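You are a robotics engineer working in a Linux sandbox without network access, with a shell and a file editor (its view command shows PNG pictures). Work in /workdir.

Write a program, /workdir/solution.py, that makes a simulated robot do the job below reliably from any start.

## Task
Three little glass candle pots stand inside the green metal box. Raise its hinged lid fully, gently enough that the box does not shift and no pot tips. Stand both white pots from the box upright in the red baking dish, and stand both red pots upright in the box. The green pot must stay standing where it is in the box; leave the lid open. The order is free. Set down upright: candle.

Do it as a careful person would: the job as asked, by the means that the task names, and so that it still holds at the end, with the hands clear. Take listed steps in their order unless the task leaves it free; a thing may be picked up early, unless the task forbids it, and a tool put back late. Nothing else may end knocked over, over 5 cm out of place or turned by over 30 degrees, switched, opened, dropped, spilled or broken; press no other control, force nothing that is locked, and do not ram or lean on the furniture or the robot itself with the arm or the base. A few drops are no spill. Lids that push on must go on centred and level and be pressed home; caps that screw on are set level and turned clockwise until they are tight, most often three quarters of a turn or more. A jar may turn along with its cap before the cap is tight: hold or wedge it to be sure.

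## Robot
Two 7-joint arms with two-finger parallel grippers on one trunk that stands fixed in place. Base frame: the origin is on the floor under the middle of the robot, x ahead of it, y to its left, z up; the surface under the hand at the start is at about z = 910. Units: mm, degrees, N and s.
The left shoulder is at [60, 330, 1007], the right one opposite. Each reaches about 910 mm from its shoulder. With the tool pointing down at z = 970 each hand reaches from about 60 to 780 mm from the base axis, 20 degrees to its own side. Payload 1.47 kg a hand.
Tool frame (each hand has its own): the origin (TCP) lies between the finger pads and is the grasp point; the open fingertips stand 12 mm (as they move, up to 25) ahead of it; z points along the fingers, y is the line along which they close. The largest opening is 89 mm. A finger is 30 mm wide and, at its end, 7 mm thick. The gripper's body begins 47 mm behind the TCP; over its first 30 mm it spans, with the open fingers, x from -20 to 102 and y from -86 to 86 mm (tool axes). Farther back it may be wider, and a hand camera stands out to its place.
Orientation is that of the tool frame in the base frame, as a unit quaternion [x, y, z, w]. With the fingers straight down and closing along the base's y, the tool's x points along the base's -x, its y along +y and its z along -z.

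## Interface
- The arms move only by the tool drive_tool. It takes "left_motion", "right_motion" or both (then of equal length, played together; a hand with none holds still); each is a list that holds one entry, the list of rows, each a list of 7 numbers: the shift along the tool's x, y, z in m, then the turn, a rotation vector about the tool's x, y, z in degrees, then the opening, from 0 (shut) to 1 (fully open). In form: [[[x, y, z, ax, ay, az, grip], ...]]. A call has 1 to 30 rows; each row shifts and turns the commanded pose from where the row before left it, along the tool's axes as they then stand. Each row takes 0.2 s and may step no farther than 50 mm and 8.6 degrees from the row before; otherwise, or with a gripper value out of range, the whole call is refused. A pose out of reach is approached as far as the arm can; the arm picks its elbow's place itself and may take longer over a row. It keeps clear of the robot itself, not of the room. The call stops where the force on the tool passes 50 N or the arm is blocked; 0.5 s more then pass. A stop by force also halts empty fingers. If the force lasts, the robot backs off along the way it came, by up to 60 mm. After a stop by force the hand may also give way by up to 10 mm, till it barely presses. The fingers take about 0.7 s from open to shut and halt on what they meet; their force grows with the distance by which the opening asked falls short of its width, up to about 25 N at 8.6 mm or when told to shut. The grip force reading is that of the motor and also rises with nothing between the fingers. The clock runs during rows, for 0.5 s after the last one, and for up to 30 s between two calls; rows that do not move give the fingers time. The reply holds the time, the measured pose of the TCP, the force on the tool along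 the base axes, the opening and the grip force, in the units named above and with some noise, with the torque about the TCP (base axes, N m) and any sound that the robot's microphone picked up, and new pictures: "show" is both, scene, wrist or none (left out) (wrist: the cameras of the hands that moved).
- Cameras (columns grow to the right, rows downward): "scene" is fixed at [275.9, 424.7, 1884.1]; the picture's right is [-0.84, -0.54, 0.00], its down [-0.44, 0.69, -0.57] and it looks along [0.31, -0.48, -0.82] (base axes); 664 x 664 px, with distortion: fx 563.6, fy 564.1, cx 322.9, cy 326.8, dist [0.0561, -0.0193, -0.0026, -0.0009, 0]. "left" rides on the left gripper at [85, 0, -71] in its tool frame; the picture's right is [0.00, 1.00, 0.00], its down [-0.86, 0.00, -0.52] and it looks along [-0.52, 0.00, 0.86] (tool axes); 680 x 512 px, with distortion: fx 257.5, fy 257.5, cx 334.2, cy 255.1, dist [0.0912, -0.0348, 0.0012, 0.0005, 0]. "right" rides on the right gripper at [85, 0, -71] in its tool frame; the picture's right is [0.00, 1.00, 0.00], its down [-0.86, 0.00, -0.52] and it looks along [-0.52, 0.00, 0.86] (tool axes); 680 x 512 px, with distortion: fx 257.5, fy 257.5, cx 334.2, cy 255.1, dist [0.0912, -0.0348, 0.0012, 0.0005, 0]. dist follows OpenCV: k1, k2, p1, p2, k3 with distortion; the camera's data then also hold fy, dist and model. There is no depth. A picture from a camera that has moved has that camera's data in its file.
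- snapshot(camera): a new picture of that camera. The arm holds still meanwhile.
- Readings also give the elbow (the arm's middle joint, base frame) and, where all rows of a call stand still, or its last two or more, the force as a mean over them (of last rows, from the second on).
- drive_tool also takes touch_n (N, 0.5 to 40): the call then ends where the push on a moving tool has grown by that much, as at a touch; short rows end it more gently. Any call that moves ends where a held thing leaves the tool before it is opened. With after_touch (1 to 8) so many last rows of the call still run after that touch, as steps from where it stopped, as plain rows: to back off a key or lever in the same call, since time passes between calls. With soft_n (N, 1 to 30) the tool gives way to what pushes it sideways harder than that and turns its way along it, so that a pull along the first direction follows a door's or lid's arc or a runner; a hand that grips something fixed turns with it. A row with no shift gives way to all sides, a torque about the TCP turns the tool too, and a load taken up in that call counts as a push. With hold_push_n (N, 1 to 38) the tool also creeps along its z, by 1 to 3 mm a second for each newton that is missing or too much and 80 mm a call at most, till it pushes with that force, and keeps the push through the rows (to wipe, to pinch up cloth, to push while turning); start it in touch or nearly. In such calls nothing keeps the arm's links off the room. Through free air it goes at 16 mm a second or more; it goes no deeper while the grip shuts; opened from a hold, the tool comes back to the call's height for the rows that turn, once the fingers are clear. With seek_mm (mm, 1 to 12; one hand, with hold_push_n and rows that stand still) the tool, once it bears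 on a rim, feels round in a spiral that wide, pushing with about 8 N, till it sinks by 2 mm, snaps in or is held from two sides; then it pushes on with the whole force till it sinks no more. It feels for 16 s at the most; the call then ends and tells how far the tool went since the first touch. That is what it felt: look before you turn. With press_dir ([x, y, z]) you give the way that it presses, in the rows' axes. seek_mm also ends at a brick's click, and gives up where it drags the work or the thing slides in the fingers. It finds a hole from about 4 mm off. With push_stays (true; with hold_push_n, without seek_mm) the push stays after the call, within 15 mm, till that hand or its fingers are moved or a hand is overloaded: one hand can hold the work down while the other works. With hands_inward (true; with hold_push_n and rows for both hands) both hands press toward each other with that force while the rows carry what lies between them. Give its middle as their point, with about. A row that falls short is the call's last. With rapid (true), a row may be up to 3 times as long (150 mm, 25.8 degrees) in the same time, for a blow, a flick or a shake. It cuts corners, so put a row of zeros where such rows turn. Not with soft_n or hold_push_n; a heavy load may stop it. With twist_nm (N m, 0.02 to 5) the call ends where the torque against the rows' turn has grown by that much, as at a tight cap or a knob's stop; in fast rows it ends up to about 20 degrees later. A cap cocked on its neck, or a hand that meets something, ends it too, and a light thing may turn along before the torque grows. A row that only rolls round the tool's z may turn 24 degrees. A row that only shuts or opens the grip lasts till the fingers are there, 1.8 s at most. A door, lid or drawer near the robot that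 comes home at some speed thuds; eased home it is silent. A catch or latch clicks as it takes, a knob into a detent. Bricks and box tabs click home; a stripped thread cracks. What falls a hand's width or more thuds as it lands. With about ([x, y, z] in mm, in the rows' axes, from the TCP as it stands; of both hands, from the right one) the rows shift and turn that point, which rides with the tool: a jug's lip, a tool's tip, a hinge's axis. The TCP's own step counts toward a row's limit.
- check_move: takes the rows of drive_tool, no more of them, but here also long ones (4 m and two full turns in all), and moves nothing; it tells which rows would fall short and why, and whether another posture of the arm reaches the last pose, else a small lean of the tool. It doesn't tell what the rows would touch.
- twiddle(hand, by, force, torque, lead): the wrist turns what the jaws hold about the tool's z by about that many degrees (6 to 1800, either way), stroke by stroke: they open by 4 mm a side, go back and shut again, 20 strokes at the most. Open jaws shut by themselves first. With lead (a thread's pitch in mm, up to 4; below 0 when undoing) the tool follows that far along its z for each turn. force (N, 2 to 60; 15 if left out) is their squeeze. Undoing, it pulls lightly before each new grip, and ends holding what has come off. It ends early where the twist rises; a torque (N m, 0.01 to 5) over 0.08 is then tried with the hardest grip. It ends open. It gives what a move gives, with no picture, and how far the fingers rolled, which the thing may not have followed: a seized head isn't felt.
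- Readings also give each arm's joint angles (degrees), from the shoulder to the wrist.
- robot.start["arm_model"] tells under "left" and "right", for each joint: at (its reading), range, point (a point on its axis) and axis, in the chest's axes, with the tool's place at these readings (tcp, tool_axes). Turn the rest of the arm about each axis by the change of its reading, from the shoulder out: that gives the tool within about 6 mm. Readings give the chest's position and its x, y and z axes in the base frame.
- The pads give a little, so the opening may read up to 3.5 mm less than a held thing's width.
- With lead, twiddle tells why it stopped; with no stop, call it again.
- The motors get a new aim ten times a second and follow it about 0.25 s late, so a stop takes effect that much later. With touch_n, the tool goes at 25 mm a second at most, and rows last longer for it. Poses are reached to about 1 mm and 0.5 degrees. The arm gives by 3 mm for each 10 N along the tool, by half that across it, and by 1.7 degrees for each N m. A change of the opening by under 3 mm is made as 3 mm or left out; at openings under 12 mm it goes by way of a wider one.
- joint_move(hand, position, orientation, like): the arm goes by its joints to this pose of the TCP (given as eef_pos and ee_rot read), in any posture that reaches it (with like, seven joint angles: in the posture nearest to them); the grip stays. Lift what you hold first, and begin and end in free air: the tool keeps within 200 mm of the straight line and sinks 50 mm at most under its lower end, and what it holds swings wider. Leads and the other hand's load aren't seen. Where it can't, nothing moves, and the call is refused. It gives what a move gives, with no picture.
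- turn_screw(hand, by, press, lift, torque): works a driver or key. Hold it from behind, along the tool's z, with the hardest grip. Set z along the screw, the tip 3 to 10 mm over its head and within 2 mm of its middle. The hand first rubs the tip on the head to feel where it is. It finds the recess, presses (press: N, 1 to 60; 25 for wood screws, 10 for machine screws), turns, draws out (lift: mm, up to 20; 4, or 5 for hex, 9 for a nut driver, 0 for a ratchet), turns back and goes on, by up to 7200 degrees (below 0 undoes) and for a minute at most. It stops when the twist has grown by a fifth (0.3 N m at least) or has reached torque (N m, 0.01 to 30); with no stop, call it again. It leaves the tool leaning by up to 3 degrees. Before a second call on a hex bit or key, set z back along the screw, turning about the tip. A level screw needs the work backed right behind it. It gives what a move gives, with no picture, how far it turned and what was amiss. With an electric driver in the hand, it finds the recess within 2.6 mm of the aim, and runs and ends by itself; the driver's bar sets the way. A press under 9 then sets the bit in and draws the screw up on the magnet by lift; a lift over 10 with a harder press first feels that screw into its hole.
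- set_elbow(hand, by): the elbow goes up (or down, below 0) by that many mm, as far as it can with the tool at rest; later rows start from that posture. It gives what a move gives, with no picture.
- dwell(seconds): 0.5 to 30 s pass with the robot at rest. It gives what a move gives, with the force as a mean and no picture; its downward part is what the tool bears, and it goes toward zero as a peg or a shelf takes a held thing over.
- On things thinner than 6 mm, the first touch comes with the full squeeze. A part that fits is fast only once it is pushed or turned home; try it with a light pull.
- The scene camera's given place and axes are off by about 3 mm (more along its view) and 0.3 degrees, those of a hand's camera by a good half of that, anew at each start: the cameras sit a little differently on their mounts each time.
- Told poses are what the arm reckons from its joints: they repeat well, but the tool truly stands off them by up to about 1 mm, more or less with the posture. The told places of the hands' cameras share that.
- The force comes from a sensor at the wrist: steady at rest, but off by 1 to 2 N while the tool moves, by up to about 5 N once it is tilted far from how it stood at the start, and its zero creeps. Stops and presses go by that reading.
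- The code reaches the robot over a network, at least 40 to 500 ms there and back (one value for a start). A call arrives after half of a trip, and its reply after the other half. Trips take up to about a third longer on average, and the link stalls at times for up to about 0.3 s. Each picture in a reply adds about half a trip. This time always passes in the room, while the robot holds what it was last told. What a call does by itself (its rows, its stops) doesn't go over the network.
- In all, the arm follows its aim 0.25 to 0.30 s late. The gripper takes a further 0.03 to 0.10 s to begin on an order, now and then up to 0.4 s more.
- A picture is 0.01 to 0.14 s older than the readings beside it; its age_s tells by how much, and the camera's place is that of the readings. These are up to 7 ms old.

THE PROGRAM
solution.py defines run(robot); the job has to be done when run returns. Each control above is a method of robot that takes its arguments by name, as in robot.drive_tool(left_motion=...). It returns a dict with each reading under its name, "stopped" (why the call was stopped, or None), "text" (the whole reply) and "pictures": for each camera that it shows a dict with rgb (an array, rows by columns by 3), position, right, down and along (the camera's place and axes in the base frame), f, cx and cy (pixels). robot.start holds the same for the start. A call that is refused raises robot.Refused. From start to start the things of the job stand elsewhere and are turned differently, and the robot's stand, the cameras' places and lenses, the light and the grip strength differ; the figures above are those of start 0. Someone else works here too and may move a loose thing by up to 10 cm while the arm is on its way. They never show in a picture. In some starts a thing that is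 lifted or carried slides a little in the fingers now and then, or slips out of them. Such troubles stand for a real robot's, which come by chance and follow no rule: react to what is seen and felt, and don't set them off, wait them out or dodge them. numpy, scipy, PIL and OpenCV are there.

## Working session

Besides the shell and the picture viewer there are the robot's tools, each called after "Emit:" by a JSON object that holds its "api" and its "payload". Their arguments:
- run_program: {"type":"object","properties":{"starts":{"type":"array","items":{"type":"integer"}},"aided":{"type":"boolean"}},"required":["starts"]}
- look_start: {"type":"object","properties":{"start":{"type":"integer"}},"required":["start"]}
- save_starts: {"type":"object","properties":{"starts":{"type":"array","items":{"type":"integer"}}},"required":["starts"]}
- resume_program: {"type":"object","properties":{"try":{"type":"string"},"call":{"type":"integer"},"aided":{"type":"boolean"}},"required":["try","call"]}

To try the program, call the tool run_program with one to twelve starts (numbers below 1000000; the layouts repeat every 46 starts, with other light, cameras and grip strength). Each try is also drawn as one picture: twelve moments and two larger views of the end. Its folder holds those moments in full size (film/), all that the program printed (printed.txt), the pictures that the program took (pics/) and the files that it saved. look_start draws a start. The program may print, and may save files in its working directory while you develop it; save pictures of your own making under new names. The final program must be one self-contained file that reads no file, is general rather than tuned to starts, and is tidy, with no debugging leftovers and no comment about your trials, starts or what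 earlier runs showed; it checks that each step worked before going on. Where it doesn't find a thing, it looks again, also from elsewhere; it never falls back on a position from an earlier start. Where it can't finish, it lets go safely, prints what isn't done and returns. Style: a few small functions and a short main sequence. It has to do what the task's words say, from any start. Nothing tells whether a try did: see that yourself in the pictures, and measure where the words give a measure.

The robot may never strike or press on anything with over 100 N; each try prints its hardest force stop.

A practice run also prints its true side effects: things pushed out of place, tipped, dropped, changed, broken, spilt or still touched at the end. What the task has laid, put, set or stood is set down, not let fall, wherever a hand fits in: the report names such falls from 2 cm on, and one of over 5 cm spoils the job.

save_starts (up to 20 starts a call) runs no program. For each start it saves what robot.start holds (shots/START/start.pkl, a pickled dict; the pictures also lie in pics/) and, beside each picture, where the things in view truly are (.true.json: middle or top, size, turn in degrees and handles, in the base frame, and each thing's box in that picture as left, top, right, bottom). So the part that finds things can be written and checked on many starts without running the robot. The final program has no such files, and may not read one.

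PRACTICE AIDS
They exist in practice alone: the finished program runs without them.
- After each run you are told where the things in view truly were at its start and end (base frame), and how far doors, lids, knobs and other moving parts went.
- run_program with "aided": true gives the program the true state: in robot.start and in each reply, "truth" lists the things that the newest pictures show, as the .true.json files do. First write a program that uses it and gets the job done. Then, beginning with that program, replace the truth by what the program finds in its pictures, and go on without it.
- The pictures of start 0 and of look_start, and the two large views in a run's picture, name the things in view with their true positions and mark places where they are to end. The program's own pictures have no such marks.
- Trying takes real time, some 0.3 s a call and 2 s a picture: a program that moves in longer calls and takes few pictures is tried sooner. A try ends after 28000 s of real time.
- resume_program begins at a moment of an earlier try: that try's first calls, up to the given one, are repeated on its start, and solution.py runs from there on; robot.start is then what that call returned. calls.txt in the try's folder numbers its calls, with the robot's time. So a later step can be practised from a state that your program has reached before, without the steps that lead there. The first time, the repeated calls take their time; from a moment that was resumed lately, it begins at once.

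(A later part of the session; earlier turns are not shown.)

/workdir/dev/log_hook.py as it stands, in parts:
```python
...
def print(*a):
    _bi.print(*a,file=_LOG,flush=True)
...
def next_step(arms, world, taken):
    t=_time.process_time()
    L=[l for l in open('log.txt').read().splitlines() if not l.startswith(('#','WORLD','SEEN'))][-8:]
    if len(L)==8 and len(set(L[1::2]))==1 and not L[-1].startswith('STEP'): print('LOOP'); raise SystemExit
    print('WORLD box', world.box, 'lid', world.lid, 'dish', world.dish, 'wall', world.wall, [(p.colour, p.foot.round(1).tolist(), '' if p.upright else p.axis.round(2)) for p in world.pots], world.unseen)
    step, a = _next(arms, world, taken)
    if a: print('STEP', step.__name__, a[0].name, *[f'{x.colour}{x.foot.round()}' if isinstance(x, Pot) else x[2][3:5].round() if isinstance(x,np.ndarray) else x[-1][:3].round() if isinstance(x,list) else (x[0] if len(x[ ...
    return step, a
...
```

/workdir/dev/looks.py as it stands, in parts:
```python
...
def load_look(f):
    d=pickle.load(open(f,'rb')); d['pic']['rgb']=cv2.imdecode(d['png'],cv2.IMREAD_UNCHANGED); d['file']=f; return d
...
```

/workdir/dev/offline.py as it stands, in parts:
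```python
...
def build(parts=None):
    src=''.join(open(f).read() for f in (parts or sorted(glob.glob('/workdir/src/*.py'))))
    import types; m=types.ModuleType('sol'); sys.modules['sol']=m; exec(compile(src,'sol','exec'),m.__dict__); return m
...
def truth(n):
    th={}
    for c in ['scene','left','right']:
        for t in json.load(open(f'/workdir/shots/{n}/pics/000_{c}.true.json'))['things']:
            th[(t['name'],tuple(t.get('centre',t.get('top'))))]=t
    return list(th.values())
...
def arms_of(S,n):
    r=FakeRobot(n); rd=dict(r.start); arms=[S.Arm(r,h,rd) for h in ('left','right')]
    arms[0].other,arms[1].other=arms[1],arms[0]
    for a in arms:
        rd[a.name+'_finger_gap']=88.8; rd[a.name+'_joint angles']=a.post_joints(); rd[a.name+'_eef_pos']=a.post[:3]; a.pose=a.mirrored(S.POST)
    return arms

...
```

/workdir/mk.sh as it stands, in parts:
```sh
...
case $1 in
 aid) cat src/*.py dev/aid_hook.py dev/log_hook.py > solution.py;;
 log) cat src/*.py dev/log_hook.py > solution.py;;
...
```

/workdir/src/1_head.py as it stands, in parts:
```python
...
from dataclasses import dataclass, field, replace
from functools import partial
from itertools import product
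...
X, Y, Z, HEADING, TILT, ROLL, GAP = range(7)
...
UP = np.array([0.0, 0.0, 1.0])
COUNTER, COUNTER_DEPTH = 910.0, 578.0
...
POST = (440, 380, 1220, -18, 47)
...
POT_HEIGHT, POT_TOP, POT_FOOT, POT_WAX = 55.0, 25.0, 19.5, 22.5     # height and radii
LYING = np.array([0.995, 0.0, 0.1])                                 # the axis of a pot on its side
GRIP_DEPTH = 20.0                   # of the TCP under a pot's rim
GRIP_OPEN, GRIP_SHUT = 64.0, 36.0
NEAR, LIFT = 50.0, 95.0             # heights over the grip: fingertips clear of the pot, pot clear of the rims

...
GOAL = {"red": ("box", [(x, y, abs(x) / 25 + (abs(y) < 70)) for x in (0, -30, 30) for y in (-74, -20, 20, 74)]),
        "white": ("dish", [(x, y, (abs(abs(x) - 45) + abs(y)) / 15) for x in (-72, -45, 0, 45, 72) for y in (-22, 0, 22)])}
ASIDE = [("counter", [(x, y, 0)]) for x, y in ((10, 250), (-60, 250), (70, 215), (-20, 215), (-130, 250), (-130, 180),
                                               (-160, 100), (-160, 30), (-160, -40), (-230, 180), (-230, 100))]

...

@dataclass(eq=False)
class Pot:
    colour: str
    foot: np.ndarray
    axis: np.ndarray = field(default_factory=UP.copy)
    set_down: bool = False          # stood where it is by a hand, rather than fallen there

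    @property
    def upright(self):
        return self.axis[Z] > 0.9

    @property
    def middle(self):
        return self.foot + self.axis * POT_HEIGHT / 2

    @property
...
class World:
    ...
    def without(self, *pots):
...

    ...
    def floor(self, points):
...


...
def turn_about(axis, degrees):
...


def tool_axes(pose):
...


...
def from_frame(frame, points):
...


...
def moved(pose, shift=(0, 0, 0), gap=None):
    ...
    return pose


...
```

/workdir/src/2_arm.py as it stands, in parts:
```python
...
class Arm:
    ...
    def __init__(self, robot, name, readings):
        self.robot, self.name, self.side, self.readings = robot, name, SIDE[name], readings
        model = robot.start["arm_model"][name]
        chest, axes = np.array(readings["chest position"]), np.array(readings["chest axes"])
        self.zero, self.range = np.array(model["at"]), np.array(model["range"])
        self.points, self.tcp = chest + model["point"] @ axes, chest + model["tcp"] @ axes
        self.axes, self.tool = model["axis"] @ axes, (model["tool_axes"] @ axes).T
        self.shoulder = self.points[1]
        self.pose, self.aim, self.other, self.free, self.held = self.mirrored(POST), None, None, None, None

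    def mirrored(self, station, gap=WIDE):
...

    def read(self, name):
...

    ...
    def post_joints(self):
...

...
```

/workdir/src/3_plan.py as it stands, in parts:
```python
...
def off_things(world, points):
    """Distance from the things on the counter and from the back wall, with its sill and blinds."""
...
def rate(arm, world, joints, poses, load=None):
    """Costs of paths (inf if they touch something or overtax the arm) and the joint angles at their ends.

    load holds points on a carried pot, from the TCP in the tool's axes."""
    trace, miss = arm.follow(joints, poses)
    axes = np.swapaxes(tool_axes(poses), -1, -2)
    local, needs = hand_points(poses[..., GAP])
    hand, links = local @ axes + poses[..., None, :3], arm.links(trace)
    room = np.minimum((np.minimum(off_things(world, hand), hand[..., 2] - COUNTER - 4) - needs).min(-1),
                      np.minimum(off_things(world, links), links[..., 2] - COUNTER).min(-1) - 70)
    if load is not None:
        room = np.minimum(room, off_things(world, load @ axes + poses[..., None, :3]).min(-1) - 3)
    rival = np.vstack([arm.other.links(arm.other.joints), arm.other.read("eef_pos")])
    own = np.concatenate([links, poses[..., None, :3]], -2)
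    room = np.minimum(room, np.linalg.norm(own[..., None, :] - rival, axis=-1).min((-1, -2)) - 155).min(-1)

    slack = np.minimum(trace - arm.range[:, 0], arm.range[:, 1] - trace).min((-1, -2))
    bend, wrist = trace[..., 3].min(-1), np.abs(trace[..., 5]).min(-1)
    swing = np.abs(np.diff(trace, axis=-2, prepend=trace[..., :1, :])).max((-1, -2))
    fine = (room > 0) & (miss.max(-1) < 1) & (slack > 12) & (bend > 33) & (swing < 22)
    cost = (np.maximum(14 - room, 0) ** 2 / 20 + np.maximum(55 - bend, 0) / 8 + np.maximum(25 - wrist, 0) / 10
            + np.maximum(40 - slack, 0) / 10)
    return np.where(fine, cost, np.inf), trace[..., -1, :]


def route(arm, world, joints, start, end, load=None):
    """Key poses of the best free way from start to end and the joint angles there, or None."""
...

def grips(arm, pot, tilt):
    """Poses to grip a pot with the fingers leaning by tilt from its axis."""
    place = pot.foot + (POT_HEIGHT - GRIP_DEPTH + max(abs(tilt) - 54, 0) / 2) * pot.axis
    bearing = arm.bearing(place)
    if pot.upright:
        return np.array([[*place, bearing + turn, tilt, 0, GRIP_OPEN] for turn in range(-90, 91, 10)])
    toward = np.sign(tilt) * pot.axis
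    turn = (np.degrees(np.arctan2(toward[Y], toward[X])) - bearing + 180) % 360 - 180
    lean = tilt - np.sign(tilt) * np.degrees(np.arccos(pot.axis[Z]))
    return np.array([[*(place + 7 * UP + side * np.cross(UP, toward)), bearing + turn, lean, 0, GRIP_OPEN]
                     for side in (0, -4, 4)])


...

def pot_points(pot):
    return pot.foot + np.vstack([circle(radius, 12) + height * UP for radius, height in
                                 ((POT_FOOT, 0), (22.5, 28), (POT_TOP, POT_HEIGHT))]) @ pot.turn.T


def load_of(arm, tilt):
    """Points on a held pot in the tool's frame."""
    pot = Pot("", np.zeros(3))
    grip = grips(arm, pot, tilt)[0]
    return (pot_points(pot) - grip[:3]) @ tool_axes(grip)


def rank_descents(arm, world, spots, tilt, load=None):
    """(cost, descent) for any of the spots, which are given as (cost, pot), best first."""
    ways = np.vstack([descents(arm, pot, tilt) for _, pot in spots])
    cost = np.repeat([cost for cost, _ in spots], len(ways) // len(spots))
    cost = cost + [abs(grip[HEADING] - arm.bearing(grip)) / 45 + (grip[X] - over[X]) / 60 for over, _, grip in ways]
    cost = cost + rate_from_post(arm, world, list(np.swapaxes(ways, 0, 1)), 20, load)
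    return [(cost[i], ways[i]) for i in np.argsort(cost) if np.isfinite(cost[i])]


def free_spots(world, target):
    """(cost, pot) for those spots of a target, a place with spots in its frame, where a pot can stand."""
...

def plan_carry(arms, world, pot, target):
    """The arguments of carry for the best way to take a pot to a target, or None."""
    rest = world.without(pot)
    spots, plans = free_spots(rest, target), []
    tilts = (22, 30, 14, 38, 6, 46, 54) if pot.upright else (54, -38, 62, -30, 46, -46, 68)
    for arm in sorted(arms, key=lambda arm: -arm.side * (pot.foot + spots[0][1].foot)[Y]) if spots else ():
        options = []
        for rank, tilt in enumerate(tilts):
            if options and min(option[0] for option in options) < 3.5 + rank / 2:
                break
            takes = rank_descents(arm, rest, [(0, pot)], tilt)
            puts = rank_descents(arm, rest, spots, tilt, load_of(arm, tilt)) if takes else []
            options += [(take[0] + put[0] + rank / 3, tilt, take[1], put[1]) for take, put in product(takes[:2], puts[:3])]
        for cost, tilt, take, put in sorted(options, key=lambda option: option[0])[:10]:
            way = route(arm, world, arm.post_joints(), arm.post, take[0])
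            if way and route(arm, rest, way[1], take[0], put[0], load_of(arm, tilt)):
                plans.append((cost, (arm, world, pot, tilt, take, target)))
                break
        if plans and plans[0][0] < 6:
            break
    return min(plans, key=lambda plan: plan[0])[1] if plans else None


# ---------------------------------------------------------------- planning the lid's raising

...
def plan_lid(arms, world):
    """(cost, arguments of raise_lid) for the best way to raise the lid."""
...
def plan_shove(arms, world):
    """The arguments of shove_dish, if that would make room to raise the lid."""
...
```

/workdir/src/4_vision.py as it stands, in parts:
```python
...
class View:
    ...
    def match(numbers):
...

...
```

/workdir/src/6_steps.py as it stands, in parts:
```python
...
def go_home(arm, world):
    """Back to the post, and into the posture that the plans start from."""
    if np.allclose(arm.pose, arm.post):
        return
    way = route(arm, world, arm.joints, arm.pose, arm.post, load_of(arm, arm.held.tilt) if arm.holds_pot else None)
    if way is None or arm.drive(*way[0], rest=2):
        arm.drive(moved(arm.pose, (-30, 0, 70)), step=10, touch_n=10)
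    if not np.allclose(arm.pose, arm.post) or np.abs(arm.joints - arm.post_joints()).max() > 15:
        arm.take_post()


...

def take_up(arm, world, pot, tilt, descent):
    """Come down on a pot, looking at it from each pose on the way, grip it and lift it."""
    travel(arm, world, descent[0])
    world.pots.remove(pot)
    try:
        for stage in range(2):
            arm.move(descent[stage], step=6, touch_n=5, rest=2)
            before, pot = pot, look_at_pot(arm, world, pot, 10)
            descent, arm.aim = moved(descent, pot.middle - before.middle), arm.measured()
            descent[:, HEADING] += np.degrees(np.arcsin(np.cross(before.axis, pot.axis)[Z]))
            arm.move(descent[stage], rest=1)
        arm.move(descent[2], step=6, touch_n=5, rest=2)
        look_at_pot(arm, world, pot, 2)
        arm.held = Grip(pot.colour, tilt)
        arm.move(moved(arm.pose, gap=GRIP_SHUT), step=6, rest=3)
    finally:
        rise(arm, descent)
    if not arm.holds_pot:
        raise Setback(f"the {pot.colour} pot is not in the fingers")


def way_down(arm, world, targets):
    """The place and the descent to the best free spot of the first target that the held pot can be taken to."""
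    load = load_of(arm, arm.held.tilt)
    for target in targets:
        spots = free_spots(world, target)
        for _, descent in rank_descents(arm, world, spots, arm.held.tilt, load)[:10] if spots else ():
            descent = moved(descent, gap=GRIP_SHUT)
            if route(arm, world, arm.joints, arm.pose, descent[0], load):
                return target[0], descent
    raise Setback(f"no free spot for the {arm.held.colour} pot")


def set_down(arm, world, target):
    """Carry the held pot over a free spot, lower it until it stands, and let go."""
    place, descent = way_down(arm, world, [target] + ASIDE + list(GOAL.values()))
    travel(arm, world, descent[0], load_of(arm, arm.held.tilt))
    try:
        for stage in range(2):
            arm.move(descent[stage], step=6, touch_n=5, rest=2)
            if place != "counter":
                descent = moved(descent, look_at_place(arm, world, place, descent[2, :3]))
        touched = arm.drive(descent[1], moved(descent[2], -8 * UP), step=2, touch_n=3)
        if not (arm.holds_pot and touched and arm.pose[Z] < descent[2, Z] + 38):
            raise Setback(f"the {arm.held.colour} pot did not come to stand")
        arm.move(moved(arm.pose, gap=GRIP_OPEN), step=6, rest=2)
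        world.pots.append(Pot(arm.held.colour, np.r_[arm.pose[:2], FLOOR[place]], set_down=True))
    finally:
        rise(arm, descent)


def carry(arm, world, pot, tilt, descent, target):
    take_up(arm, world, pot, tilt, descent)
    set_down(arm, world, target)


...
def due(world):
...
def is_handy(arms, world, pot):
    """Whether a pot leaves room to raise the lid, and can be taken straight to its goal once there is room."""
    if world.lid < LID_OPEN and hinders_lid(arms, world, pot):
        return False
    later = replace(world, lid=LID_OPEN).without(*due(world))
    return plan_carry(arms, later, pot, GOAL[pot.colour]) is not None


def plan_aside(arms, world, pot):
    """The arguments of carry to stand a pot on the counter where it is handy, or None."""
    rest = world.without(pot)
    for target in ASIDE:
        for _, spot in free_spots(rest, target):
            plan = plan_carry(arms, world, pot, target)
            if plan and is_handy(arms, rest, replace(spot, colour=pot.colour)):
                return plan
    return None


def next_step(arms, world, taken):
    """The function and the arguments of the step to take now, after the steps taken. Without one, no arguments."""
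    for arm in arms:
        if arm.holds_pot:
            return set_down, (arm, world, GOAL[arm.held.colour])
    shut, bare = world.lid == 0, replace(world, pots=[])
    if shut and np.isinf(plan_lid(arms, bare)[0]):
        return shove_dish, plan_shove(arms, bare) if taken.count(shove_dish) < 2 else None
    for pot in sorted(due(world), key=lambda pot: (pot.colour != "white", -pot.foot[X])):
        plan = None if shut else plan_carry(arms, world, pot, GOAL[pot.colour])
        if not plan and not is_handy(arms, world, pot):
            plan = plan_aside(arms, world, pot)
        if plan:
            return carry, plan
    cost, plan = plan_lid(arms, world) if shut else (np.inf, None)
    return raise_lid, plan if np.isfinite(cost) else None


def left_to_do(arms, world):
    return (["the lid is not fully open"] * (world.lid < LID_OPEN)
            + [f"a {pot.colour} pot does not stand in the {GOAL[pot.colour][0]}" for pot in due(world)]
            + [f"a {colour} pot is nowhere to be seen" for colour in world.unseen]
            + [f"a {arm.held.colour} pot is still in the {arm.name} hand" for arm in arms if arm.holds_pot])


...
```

View /workdir/pics/m1.png

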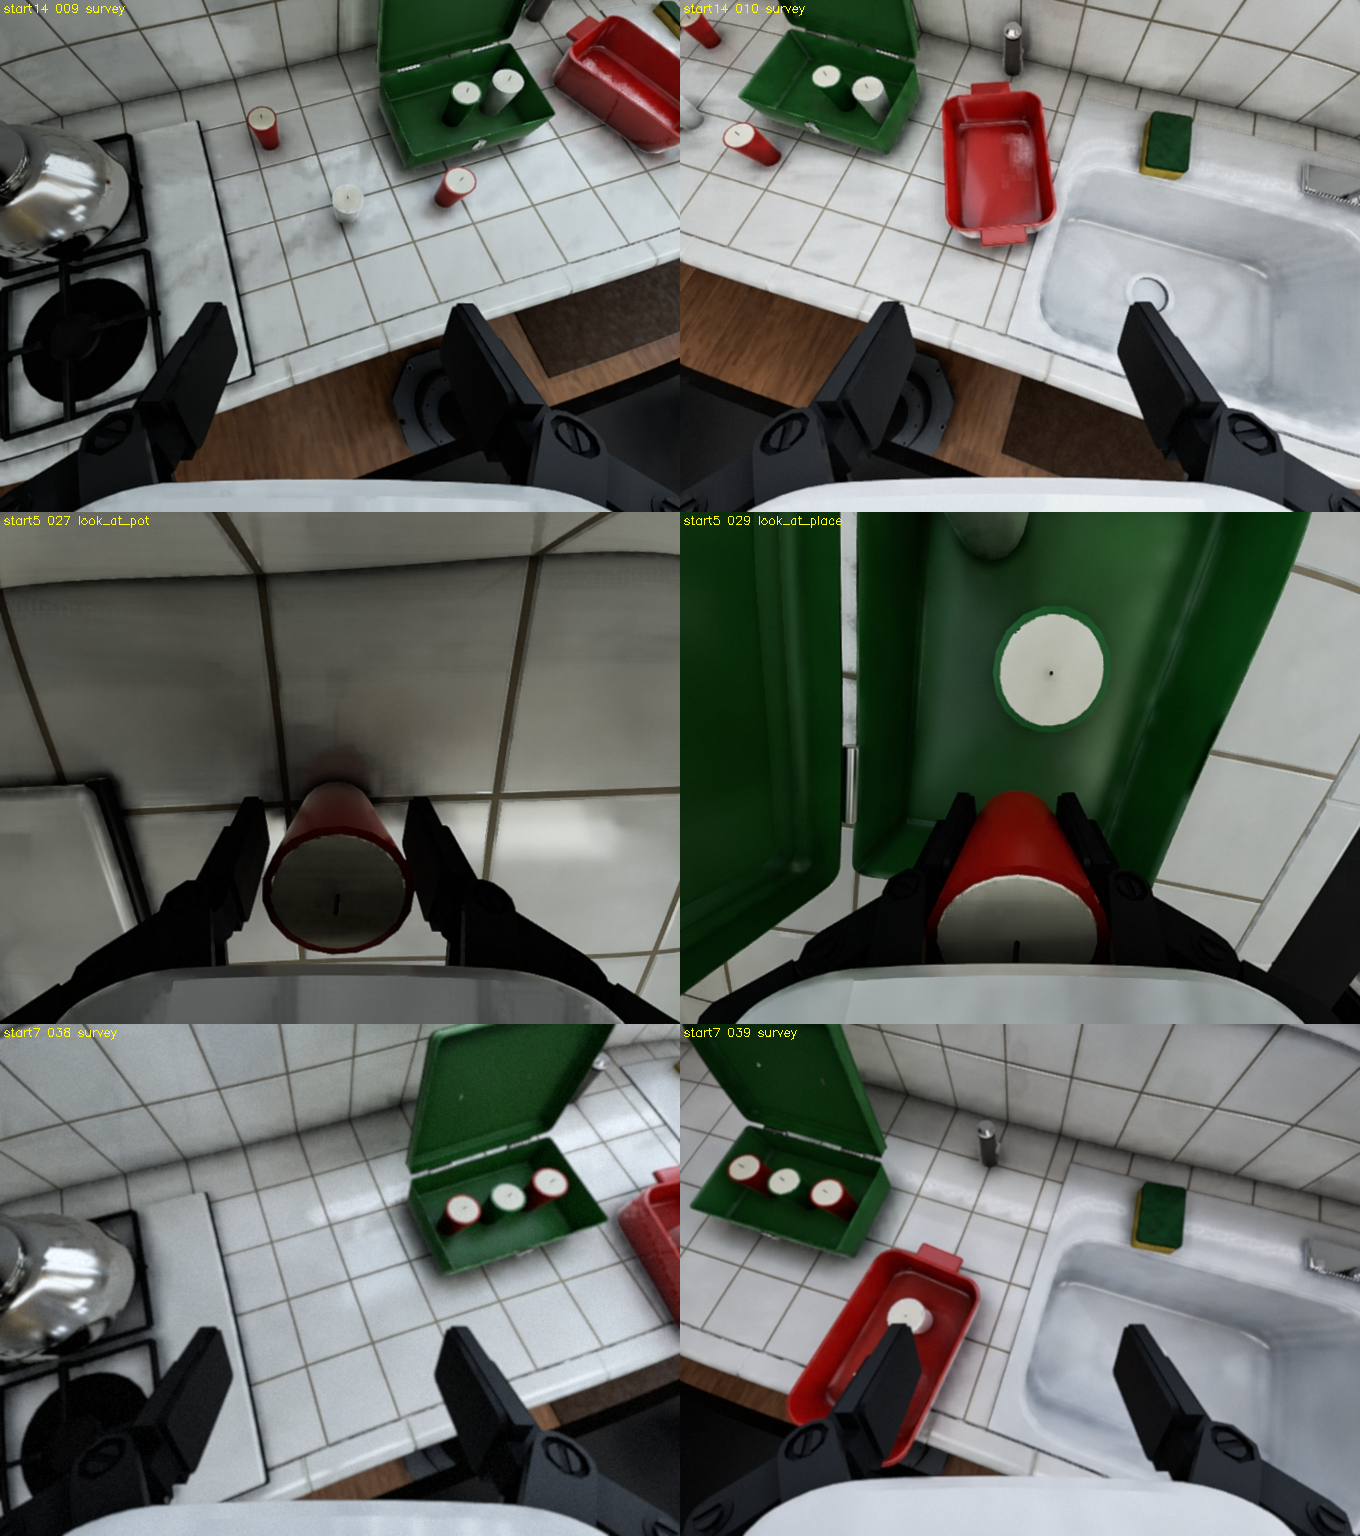

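```bash
cd /workdir; cat > dev/gaps.py <<'E'
import sys,glob,re
for d in sorted(sum([glob.glob(f'runs/{p}') for p in sys.argv[1:]],[])):
    o=[];g=None
    for l in open(d+'/log.txt'):
        m=re.match(r'#\d+ \d+s (\S+) . \[([^\]]*)\] F\[[^\]]*\] g([\d.]+)/(\d+)',l)
        if not m: continue
        gap=float(m[3]); z=float(m[2].split()[2])
        if 'take_up' in m[1] and 40<gap<55 and g is None: g=[gap,z]
        elif g and 40<gap<55: g=g[:2]+[gap,z]
        elif g: o.append(f"{g[0]}>{g[2]}({g[3]-g[1]:+.0f})" if len(g)>2 else f'{g[0]}X'); g=None
    print(d[5:],*o)
E
python dev/gaps.py '028*' '029*'
python - <<'E'
s=open('src/1_head.py').read()
i=s.index("@dataclass\nclass Grip"); j=s.index("@dataclass\nclass World")
s=s[:i]+'''@dataclass
class Grip:
    tilt: float                     # of the fingers from the pot's axis
    depth: float = 15.0             # of the TCP under the pot's rim
    short: float = 0.0              # of the TCP from the pot's axis
    opening: float = 64.0


# The grips in their order of choice. With the fingers' corners, they get at a pot in a tight spot.
STANDING_GRIPS = ([Grip(tilt) for tilt in (22, 30, 14, 38, 6, 46, 54)]
                  + [Grip(tilt, 4, 13, 58) for tilt in (30, 22, 38, 14, 46, 54)])
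LYING_GRIPS = [Grip(tilt, 22 - abs(tilt) / 8, 10, 62) for tilt in (54, -38, 62, -30, 46, -46, 70, -54)]


'''+s[j:]
s=s.replace('''GRIP_DEPTH = 20.0                   # of the TCP under a pot's rim
GRIP_OPEN, GRIP_SHUT = 64.0, 36.0
NEAR, LIFT = 50.0, 95.0 ''','''GRIP_SHUT = 36.0
NEAR, LIFT = 46.0, 90.0 ''')
s=s.replace('''ASIDE = [("counter", [(x, y, 0)]) for x, y in ((10, 250), (-60, 250), (70, 215), (-20, 215), (-130, 250), (-130, 180),
                                               (-160, 100), (-160, 30), (-160, -40), (-230, 180), (-230, 100))]''','''ASIDE = ([("box", [(x, y, 0)]) for x, y in ((0, -74), (0, 74), (-30, -70), (-30, 70))]
         + [("counter", [(x, y, 0)]) for x, y in ((10, 250), (-60, 250), (70, 215), (-20, 215), (-130, 250), (-130, 180),
                                                  (-160, 100), (-160, 30), (-160, -40), (-230, 180), (-230, 100))])''')
open('src/1_head.py','w').write(s)

s=open('src/3_plan.py').read()
i=s.index("def grips("); j=s.index("def pot_points")
s=s[:i]+'''def grip_poses(arm, pot, grip):
    """The poses in which an arm may have a pot in a grip."""
    place, sense = pot.foot + (POT_HEIGHT - grip.depth) * pot.axis, np.sign(grip.tilt)
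    bearing = arm.bearing(place)
    if pot.upright:
        return np.array([[*(place - sense * grip.short * turn_about(UP, heading)[:, X]), heading, grip.tilt, 0, grip.opening]
                         for heading in bearing + np.arange(-90, 91, 10)])
    turn = (np.degrees(np.arctan2(sense * pot.axis[Y], sense * pot.axis[X])) - bearing + 180) % 360 - 180
    tilt = grip.tilt - sense * np.degrees(np.arccos(pot.axis[Z]))
    return np.array([[*(place + grip.short * UP + side * np.cross(UP, pot.axis)), bearing + turn, tilt, 0, grip.opening]
                     for side in (0, -3, 3)])


def descents(arm, pot, grip):
    """Ways to come down on a pot, each as three poses: hovering, just over the pot, at the grip."""
    poses = grip_poses(arm, pot, grip)
    return np.vstack([np.stack([moved(poses, (-short, 0, LIFT)), moved(poses, NEAR * UP), poses], 1)
                      for short in (0, 45)])


'''+s[j:]
s=s.replace('''def load_of(arm, tilt):
    """Points on a held pot in the tool's frame."""
    pot = Pot("", np.zeros(3))
    grip = grips(arm, pot, tilt)[0]
    return (pot_points(pot) - grip[:3]) @ tool_axes(grip)''','''def load_of(arm, grip):
    """Points on a held pot in the tool's frame."""
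    pot = Pot("", np.zeros(3))
    pose = grip_poses(arm, pot, grip)[0]
    return (pot_points(pot) - pose[:3]) @ tool_axes(pose)''')
s=s.replace("def rank_descents(arm, world, spots, tilt, load=None):","def rank_descents(arm, world, spots, grip, load=None):").replace("descents(arm, pot, tilt) for _, pot","descents(arm, pot, grip) for _, pot")
s=s.replace("[abs(grip[HEADING] - arm.bearing(grip)) / 45 + (grip[X] - over[X]) / 60 for over, _, grip in ways]","[abs(low[HEADING] - arm.bearing(low)) / 45 + (low[X] - over[X]) / 60 for over, _, low in ways]")
i=s.index("def plan_carry"); j=s.index("# ---------------------------------------------------------------- planning the lid")
s=s[:i]+'''def carries(arms, world, pot, targets):
    """For each of the targets that a pot can be taken to, the arguments of carry for the best way to do it."""
    rest, grips = world.without(pot), STANDING_GRIPS if pot.upright else LYING_GRIPS
    takes = cache(lambda arm, grip: rank_descents(arm, rest, [(0, pot)], grip)[:3])
    for target in targets:
        spots, options = free_spots(rest, target), []
        for (rank, grip), arm in product(enumerate(grips), arms if spots else ()):
            if min([option[0] for option in options], default=np.inf) < 3.5 + rank / 2:
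                break
            load = load_of(arm, grip)
            puts = rank_descents(arm, rest, spots, grip, load)[:3] if takes(arm, grip) else []
            for take, put in sorted(product(takes(arm, grip), puts), key=lambda pair: pair[0][0] + pair[1][0]):
                way = route(arm, world, arm.post_joints(), arm.post, take[1][0])
                if way and route(arm, rest, way[1], take[1][0], put[1][0], load):
                    options.append((take[0] + put[0] + rank / 3, (arm, world, pot, grip, take[1], target)))
                    break
        if options:
            yield min(options, key=lambda option: option[0])[1]


def plan_carry(arms, world, pot):
    return next(carries(arms, world, pot, [GOAL[pot.colour]]), None)


'''+s[j:]
s=s.replace('''    room = np.minimum((np.minimum(off_things(world, hand), hand[..., 2] - COUNTER - 4) - needs).min(-1),''','''    floor = world.floor(poses[..., None, :3]) + 2
    room = np.minimum((np.minimum(off_things(world, hand), hand[..., 2] - floor) - needs).min(-1),''')
open('src/3_plan.py','w').write(s)
s=open('src/1_head.py').read()
s=s.replace("from functools import partial","from functools import cache, partial").replace("@dataclass\nclass Grip","@dataclass(frozen=True)\nclass Grip")
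open('src/1_head.py','w').write(s)
s=open('src/2_arm.py').read()
s=s.replace('''        self.pose, self.aim, self.other, self.free, self.held = self.mirrored(POST), None, None, None, None
''','''        self.pose, self.aim, self.other, self.free = self.mirrored(POST), None, None, None
        self.colour = self.grip = None          # of the pot that the fingers last closed on
''')
open('src/2_arm.py','w').write(s)
s=open('src/5_look.py').read().replace("arm.held.colour","arm.colour"); open('src/5_look.py','w').write(s)
s=open('src/6_steps.py').read()
s=s.replace("arm.held.tilt","arm.grip").replace("arm.held.colour","arm.colour").replace("arm.held = Grip(pot.colour, tilt)\n        ","")
s=s.replace("def take_up(arm, world, pot, tilt, descent):","def take_up(arm, world, pot, grip, descent):").replace("def carry(arm, world, pot, tilt, descent, target):\n    take_up(arm, world, pot, tilt, descent)","def carry(arm, world, pot, grip, descent, target):\n    take_up(arm, world, pot, grip, descent)")
s=s.replace("    world.pots.remove(pot)\n","    world.pots.remove(pot)\n    arm.colour, arm.grip = pot.colour, grip\n").replace("GRIP_OPEN","arm.grip.opening")
s=s.replace("moved(descent[2], -8 * UP)","moved(descent[2], -25 * UP)").replace("descent[2, Z] + 38","descent[2, Z] + 32")
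s=s.replace('''    place, descent = way_down(arm, world, [target] + ASIDE + list(GOAL.values()))''','''    place, descent = way_down(arm, world, [target, *ASIDE, *GOAL.values()])''')
s=s.replace("    return plan_carry(arms, later, pot, GOAL[pot.colour]) is not None","    return plan_carry(arms, later, pot) is not None")
i=s.index("def plan_aside"); j=s.index("def left_to_do")
s=s[:i]+'''def plan_aside(arms, world, pot):
    """The arguments of carry to stand a pot where it is handy, or None."""
    rest = world.without(pot)
    for plan in carries(arms, world, pot, ASIDE):
        (_, spot), = free_spots(rest, plan[-1])
        if is_handy(arms, rest, replace(spot, colour=pot.colour)):
            return plan
    return None


def next_step(arms, world, taken):
    """The function and the arguments of the step to take now, after the steps taken. Without one, no arguments."""
    for arm in arms:
        if arm.holds_pot:
            return set_down, (arm, world, GOAL[arm.colour])
    shut, bare = world.lid == 0, replace(world, pots=[])
    if shut and np.isinf(plan_lid(arms, bare)[0]):
        return shove_dish, plan_shove(arms, bare) if taken.count(shove_dish) < 2 else None
    for colour, aside in product(("white", "red"), [True] if shut else [False, True]):
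        for pot in sorted((pot for pot in due(world) if pot.colour == colour), key=lambda pot: -pot.foot[X]):
            if not aside:
                plan = plan_carry(arms, world, pot)
            else:
                plan = None if is_handy(arms, world, pot) else plan_aside(arms, world, pot)
            if plan:
                return carry, plan
    cost, plan = plan_lid(arms, world) if shut else (np.inf, None)
    return raise_lid, plan if np.isfinite(cost) else None


'''+s[j:]
open('src/6_steps.py','w').write(s)
s=open('dev/log_hook.py').read()
s=s.replace("else x[2][3:5].round()","else (x.tilt,x.short) if isinstance(x,Grip) else x[2][3:5].round()").replace("else x[1][0][:2])","else (x[0],)+x[1][0][:2])")
open('dev/log_hook.py','w').write(s)
E
cat > dev/cover.py <<'E'
"""coverage of white pots nudged inside the box: cover.py seed n"""
import sys; sys.path.insert(0,'dev')
from offline import *
S=build(); np.set_printoptions(precision=0,suppress=True,linewidth=200); rng=np.random.default_rng(int(sys.argv[1]))
L=json.load(open('dev/layouts.json')); ok=0
for k in range(int(sys.argv[2])):
    n=rng.choice(list(L)); l=L[n]; box=np.array(l['box']); arms=arms_of(S,int(n))
    while 1:
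        p=np.array([rng.choice([-45,45,rng.uniform(-45,45)]),rng.choice([-85,85,rng.uniform(-85,85)]),914])
        if np.hypot(*p[:2])>59 and np.hypot(p[0],p[1]+75*np.sign(p[1]))>59: break
    pot=S.Pot('white',S.from_frame(box,p)); w=S.World(box,105.,np.array(l['dish']),[pot,S.Pot('green',S.from_frame(box,(0,0,914)))],l['wall'],[])
    t0=time.time(); step,a=S.next_step(arms,w,[])
    r='NONE' if a is None else f'{a[0].name[0]} t{a[3].tilt} s{a[3].short} {a[5][0] if len(a[5][1])>1 else a[5]}'
    if a is None or len(a[5][1])==1 or time.time()-t0>15: print(n,box[:2],p[:2],r,f'{time.time()-t0:.0f}s',flush=True)
    else: ok+=1
print('direct',ok)
E
cat > dev/mklay.py <<'E'
import sys; sys.path.insert(0,'dev')
from offline import *; import re,os
L={}
for n in range(40):
    T=truth(n); lid=[t for t in T if t['name']=='cash box lid'][0]; d=[t for t in T if t['name']=='dish']; box=[lid['pivot'][0]-86,lid['pivot'][1],0]
    if d: L[n]=dict(box=box,dish=[*d[0]['top'][:2],d[0]['yaw']],wall=max(868,box[0]+268) if box[0]<700 else 968,reds=[t['centre'][:2] for t in T if t['name']=='votive candle'])
for d in sorted(glob.glob('runs/0[2-9][0-9]_start*')):
    n=int(d.split('start')[-1])
    if n>39 or not os.path.exists(d+'/log.txt') or int(d[5:8])<28: continue
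    m=re.search(r'WORLD box \[([^\]]*)\] lid \S+ dish \[([^\]]*)\] wall (\S+)',open(d+'/log.txt').read())
    if m: L[n]=dict(box=list(map(float,m[1].split())),dish=list(map(float,m[2].split())),wall=float(m[3]),reds=[t['centre'][:2] for t in truth(n) if t['name']=='votive candle'])
json.dump(L,open('dev/layouts.json','w')); print(len(L))
E
python dev/mklay.py; export OMP_NUM_THREADS=1; (timeout 550 python dev/cover.py 1 30 > /tmp/c1 2>&1 &  timeout 550 python dev/cover.py 2 30 > /tmp/c2 2>&1; wait); cat /tmp/c1 /tmp/c2
```

```text
028_start0 49.2>49.2(+0) 49.6>49.6(-0) 49.2>49.2(+1) 49.2>49.2(+3) 49.2>49.2(+4)
028_start14
028_start2 49.9>49.9(+0) 49.6>49.6(+1) 49.3>49.3(+0) 49.6>49.6(+4) 49.6>49.6(+4)
028_start20 49.3>49.3(+0) 49.3>49.3(+1) 49.3>49.3(+4) 49.3X 49.3X 49.3>47.9(+0)
029_start1 49.6>49.6(+1) 48.7>49.3(+0) 49.3>49.3(+3)
029_start14 49.8>48.6(-5)
029_start3 48.7>48.7(+1) 49.3>48.7(+0) 49.3>49.3(+3) 49.3>49.3(+4)
029_start4 50.1>48.4(-3) 49.3>49.3(+0) 48.7>48.7(-0) 49.3>49.3(+40) 49.3>49.3(+23)
029_start5 49.1>49.1(+1) 49.1X
029_start7 48.8>48.8(-0) 49.2>49.2(+1) 49.2>49.2(+1) 48.8>49.2(+3) 48.8>48.8(+4)
40
10 [546.   0.] [ 45. -80.] NONE 5s
4 [702.   1.] [-45.  85.] NONE 5s
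16 [650. 167.] [ 45. -85.] NONE 5s
2 [604.   2.] [-45.  82.] NONE 5s
38 [600.  72.] [-45.  85.] NONE 5s
29 [550. -18.] [-45. -85.] NONE 5s
4 [702.   1.] [ 45. -85.] NONE 5s
33 [600.  20.] [-45.  85.] NONE 5s
33 [600.  20.] [ 45. -85.] NONE 5s
33 [600.  20.] [ 42. -85.] NONE 5s
33 [600.  20.] [-45.  85.] NONE 5s
2 [604.   2.] [ 45. -85.] NONE 5s
30 [550. -32.] [-45.  85.] NONE 5s
15 [600.  80.] [ 45. -85.] NONE 5s
24 [566.   0.] [-45. -85.] NONE 5s
29 [550. -18.] [-45.  85.] NONE 5s
12 [600. -46.] [ 45. -85.] NONE 5s
9 [600. -62.] [-45. -85.] NONE 5s
15 [600.  80.] [45. 85.] NONE 5s
direct 11
33 [600.  20.] [-45.  85.] NONE 5s
3 [550. -13.] [ 45. -85.] NONE 5s
7 [586.  48.] [45. 85.] NONE 5s
38 [600.  72.] [-45.  85.] NONE 5s
33 [600.  20.] [45. 85.] NONE 5s
31 [600. -47.] [45. 85.] NONE 5s
35 [650. -74.] [45. 85.] NONE 5s
2 [604.   2.] [-45.  85.] NONE 5s
17 [655.   0.] [ 45. -85.] NONE 5s
30 [550. -32.] [ 45. -85.] NONE 5s
19 [550.  51.] [-45. -85.] NONE 5s
0 [631.   4.] [ 45. -85.] NONE 5s
21 [509.   0.] [45. 85.] NONE 5s
37 [600. 160.] [-45.  85.] NONE 5s
7 [586.  48.] [ 45. -85.] NONE 5s
27 [550. 152.] [-45. -85.] NONE 5s
32 [600. -30.] [-45. -85.] NONE 5s
12 [600. -46.] [-41.  85.] NONE 5s
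0 [631.   4.] [-45. -85.] NONE 5s
27 [550. 152.] [-45. -85.] NONE 4s
direct 10
```

```bash
cd /workdir; python - <<'E'
import sys; sys.path.insert(0,'dev')
from looks import *
d=load_look('runs/029_start5/look030.pkl')
for t in d['truth']:
    if 'cash box' in t['name'] or t['name']=='dish' or 'baking' in t['name']: print({k:v for k,v in t.items() if k not in('box',)})
print([t for t in d['truth'] if 'votive' in t['name']][0])
E
grep -n "set_down\|take_up" runs/029_start4/log.txt | tail -22 | cut -c1-150; cat dev/exp_base.py dev/xbase.py | head -80; grep -n "raise_lid\|go_home" runs/028_start2/log.txt | tail -40 | cut -c1-60 | awk 'NR%8==0'; grep -n STEP runs/028_start2/log.txt | cut -c1-50
```

```text
{'name': 'cash box lid', 'centre': [682.0, -132.0, 1044.0], 'handles': [[688.0, -132.0, 1130.0]], 'moves': 'turns', 'axis': [-0.01, 1.0, 0.0], 'pivot': [638.0, -132.0, 964.0], 'now': 105.0, 'shut_open': [0.0, 105.0]}
{'name': 'dish', 'top': [508.0, -380.0, 915.0], 'size': [224.0, 144.0], 'yaw': 2.0}
{'name': 'cash box', 'top': [552.0, -133.0, 914.0], 'size': [229.0, 147.0], 'yaw': -89.0}
{'name': 'baking dish', 'centre': [508.0, -380.0, 939.0], 'size': [300.0, 170.0, 58.0], 'yaw': 2.0, 'tilt': 0, 'foot_top_z': [910.0, 968.0]}
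{'name': 'cash box', 'centre': [552.0, -133.0, 936.0], 'size': [250.0, 168.0, 53.0], 'yaw': -89.0, 'tilt': 0, 'foot_top_z': [910.0, 963.0]}
{'name': 'votive candle', 'centre': [553.0, -379.0, 942.0], 'size': [50.0, 50.0, 55.0], 'yaw': -94.0, 'tilt': 0, 'foot_top_z': [915.0, 970.0]}
132:#137 313s carry/take_up l [712.3 251.8 944.8] F[-0.9, 0.0, -0.5] g49.3/26 q[ 16  28 -12  88   7  51  -5]    
133:#138 316s carry/take_up/rise/back_out l [ 712.7  251.3 1039.7] F[-1.1, 0.0, -1.8] g49.3/28 q[ 15  26 -12  75   6  66  -4]    
134:#139 320s carry/set_down/travel l [ 659.5   73.4 1044.1] F[-1.0, 0.0, -1.8] g49.3/28 q[ 16  32   4  62  10  79 -63]    
135:#140 322s carry/set_down l [ 659.5   73.4 1043.7] F[-1.0, 0.1, -1.8] g49.3/28 q[ 16  32   4  62  10  79 -63]    
136:#142 326s carry/set_down l [703.5  74.1 998.7] F[-1.2, -0.1, -1.5] g49.3/28 q[ 16  44   4  50  10  80 -64]    
137:#144 329s carry/set_down l [703.5  74.1 984.8] F[-1.0, 0.1, 0.0] g49.3/28 q[ 16  44   4  53  10  77 -65] stopped in row 11 (left hand): the force 
138:#145 331s carry/set_down l [703.5  74.3 984.3] F[-0.9, 0.0, -0.5] g64.4/0 q[ 15  43   4  54  10  76 -65]    
139:#146 334s carry/set_down/rise/back_out l [ 657.4   74.1 1044.2] F[-0.7, -0.1, -0.7] g64.4/0 q[ 16  31   5  64  10  78 -63]    
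145:#152 347s carry/take_up/travel l [ 537.1  338.7 1038.9] F[-1.5, 0.4, -0.8] g64.1/0 q[  7 -16  -7 129  -3  45   3]    
146:#153 348s carry/take_up l [ 536.9  339.  1039.4] F[-1.2, 0.5, -0.5] g64.1/0 q[  7 -16  -7 129  -3  45   3]    
148:#155 349s carry/take_up l [ 532.1  340.7 1039.7] F[-1.0, 0.3, -0.8] g64.1/0 q[  7 -17  -8 130  -3  45   2]    
149:#156 352s carry/take_up l [532.3 340.6 995.2] F[-1.1, 0.5, -0.7] g64.1/0 q[  7 -15  -8 136  -3  38   2]    
151:#158 353s carry/take_up l [532.4 340.6 995.4] F[-1.1, 0.5, -0.6] g64.1/0 q[  7 -15  -8 136  -3  38   2]    
152:#159 356s carry/take_up l [532.3 341.6 944.5] F[-1.1, 0.3, -0.7] g64.1/0 q[  6 -11  -8 140  -3  28   2]    
154:#161 358s carry/take_up l [532.3 341.5 944.1] F[-1.2, 0.5, -0.6] g49.3/27 q[  6 -11  -8 140  -3  28   2]    
155:#162 362s carry/take_up/rise/back_out l [ 532.5  341.3 1039.2] F[-1.2, 0.2, -1.8] g49.3/27 q[  6 -17  -7 130  -3  45   2]    
156:#163 367s carry/set_down/travel l [ 661.3  -74.  1042.6] F[-1.4, 0.4, -2.2] g49.3/27 q[ 25  39  10  56   5  66 -31]    
157:#164 368s carry/set_down l [ 661.2  -74.1 1042.5] F[-1.5, 0.3, -2.1] g49.3/27 q[ 25  39  10  56   5  66 -31]    
158:#166 372s carry/set_down l [705.4 -73.  996.7] F[-1.5, 0.2, -2.0] g49.3/27 q[ 25  53  10  41   4  68 -33]    
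159:#168 376s carry/set_down l [705.8 -73.2 966.9] F[-1.3, -0.2, -1.0] g49.3/27 q[ 24  51  10  48   4  62 -34] stopped in row 18 (left hand): the forc
160:#169 379s carry/set_down l [705.5 -73.3 966.9] F[-1.6, 0.2, -1.0] g64.4/0 q[ 24  51  10  50   5  62 -35]    
161:#170 382s carry/set_down/rise/back_out l [ 659.4  -72.1 1044. ] F[-1.8, 0.1, -1.2] g64.4/0 q[ 24  38  11  59   5  65 -32]    

np.set_printoptions(precision=1, suppress=True, linewidth=200)
def setup(robot):
    readings = dict(robot.start)
    arms = [Arm(robot, name, readings) for name in SIDE]
    arms[0].other, arms[1].other = arms[1], arms[0]
    for arm in arms: arm.take_post()
    return arms
def lid_of(arm):
    return [t for t in arm.readings['truth'] if t['name']=='cash box lid'][0]
def box_of(arm):
    t=lid_of(arm); yaw=np.degrees(np.arctan2(-t['axis'][0],t['axis'][1]))
    return np.r_[(np.array(t['pivot'])-turn_about(UP,yaw)@[86,0,0])[:2],yaw]
def snap(arm, cam=None):
    r=arm.robot.snapshot(camera=cam or arm.name); arm.readings['truth']=r['truth']; return r
def show(arm, box, tag=''):
    p,R=arm.measured(); g=arm.read('finger_gap')
    tip=to_frame(box,p+R@[0,arm.side*g/2,finger_reach(g)])
    t=lid_of(arm)
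    extra=[l for l in arm.readings['text'].split('\n') if 'sound' in l.lower() or 'hear' in l.lower()]
    print(f"{tag} t{arm.readings['time']:.0f} tip a={HINGE_X-tip[0]:.1f} y={tip[1]:.1f} z={tip[2]:.1f} F{arm.read('ft_force')} M{arm.read('moment').round(2).tolist()} g{g} lid {t['now']} piv {t['pivot']} ax {t['axis']} h {t['handles']}", extra or '')
import numpy as np, cv2, pickle, time
from scipy.spatial.transform import Rotation as Rot

def orient(yaw, tilt, roll=0):
    """fingers point down, leaning by tilt toward heading yaw"""
    return (Rot.from_euler('z', yaw, degrees=True) * Rot.from_euler('y', 180 - tilt, degrees=True)*Rot.from_euler('z', roll, degrees=True)).as_matrix()

class X:
    def __init__(s, robot):
        s.r = robot; s.last = robot.start; s.grip = {h: min(1,robot.start[h+'_finger_gap']/88.8) for h in ('left','right')}; s.n=0
        s.state=dict(robot.start)
    def pose(s, h):
        return np.array(s.state[h + '_eef_pos'], float), Rot.from_quat(s.state[h + '_ee_rot']).as_matrix()
    def upd(s, r):
        s.state.update({k:v for k,v in r.items()}); s.last=r; return r
    def rows(s, h, way, grip=None, step=45, turn=8):
        p, R = s.pose(h); rows = []
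        g = s.grip[h] if grip is None else grip
        for q, Q in way:
            q=np.array(q,float)
            rv = Rot.from_matrix(R.T @ Q).as_rotvec()
            n = max(1, int(np.ceil(max(np.linalg.norm(q - p) / step, np.degrees(np.linalg.norm(rv)) / turn))))
            d = (q - p) / n
            for i in range(n):
                rows.append([*(R.T @ d / 1000), *np.degrees(rv / n), g])
                R = R @ Rot.from_rotvec(rv / n).as_matrix()
            p = q
        return [[float(v) for v in r] for r in rows]
    def go(s, h, way, grip=None, step=45, turn=8, still=0, **kw):
        rows = s.rows(h, way, grip, step, turn)
        if grip is not None: s.grip[h] = grip
        rows += [[0,0,0,0,0,0,s.grip[h]]]*still
        while rows:
            part, rows = rows[:30], rows[30:]
            k=dict(kw)
            if rows: k.pop('show',None)
            r = s.upd(s.r.drive_tool(**{h + '_motion': [part]}, **k))
            if r['stopped']: break
        p,R=s.pose(h)
        if way:
            print(h, 't',r['time'],'at', p, 'err', (p - way[-1][0]).round(1), round(np.degrees(np.linalg.norm(Rot.from_matrix(R.T @ way[-1][1]).as_rotvec())),2), 'F', r[h + '_ft_force'], 'gap', r[h + '_finger_gap'], r[h+'_gripper_force'], 'stop', r['stopped'], 'q', r[h+'_joint angles'])
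        else: print(h,'t',r['time'],'at',p,'F', r[h + '_ft_force'], 'gap', r[h + '_finger_gap'], r[h+'_gripper_force'], 'stop', r['stopped'])
        s.keep(r)
        return r
    def keep(s,r):
        for t in r.get('truth',[]) or []:
            if isinstance(t,dict) and t['name']=='cash box lid': print('   lid',t['now'],t['pivot'],t['axis'],t['handles'])
    def snap(s, c):
        r = s.r.snapshot(camera=c); s.keep(r); return r
def thing(r,name):
    return [t for t in r['truth'] if t['name']==name]
58:#59 127s raise_lid/undo_catch/press_sides/move_both l [51
66:#67 154s raise_lid/travel r [ 508.   -86.4 1070.5] F[0.9,
74:#75 175s raise_lid r [ 684.9  -86.5 1188.8] F[1.2, -0.3, 
102:#105 236s go_home/take_post r [ 439.8 -380.  1219.9] F[1
170:#179 388s go_home l [ 440.5  380.2 1220.7] F[0.0, -0.4, 
6:STEP carry left red[781. 150. 910.] 22 [-14.  22
27:STEP raise_lid left (30,) (-58, -55, 52) (-6, 2
82:STEP carry right white[607. -74. 914.] 22 [85. 
105:STEP carry right white[602.  78. 914.] 14 [87.
128:STEP carry left red[614. 252. 910.] 6 [-8.  6.
151:STEP carry left red[586. 378. 910.] 6 [5. 6.] 
```

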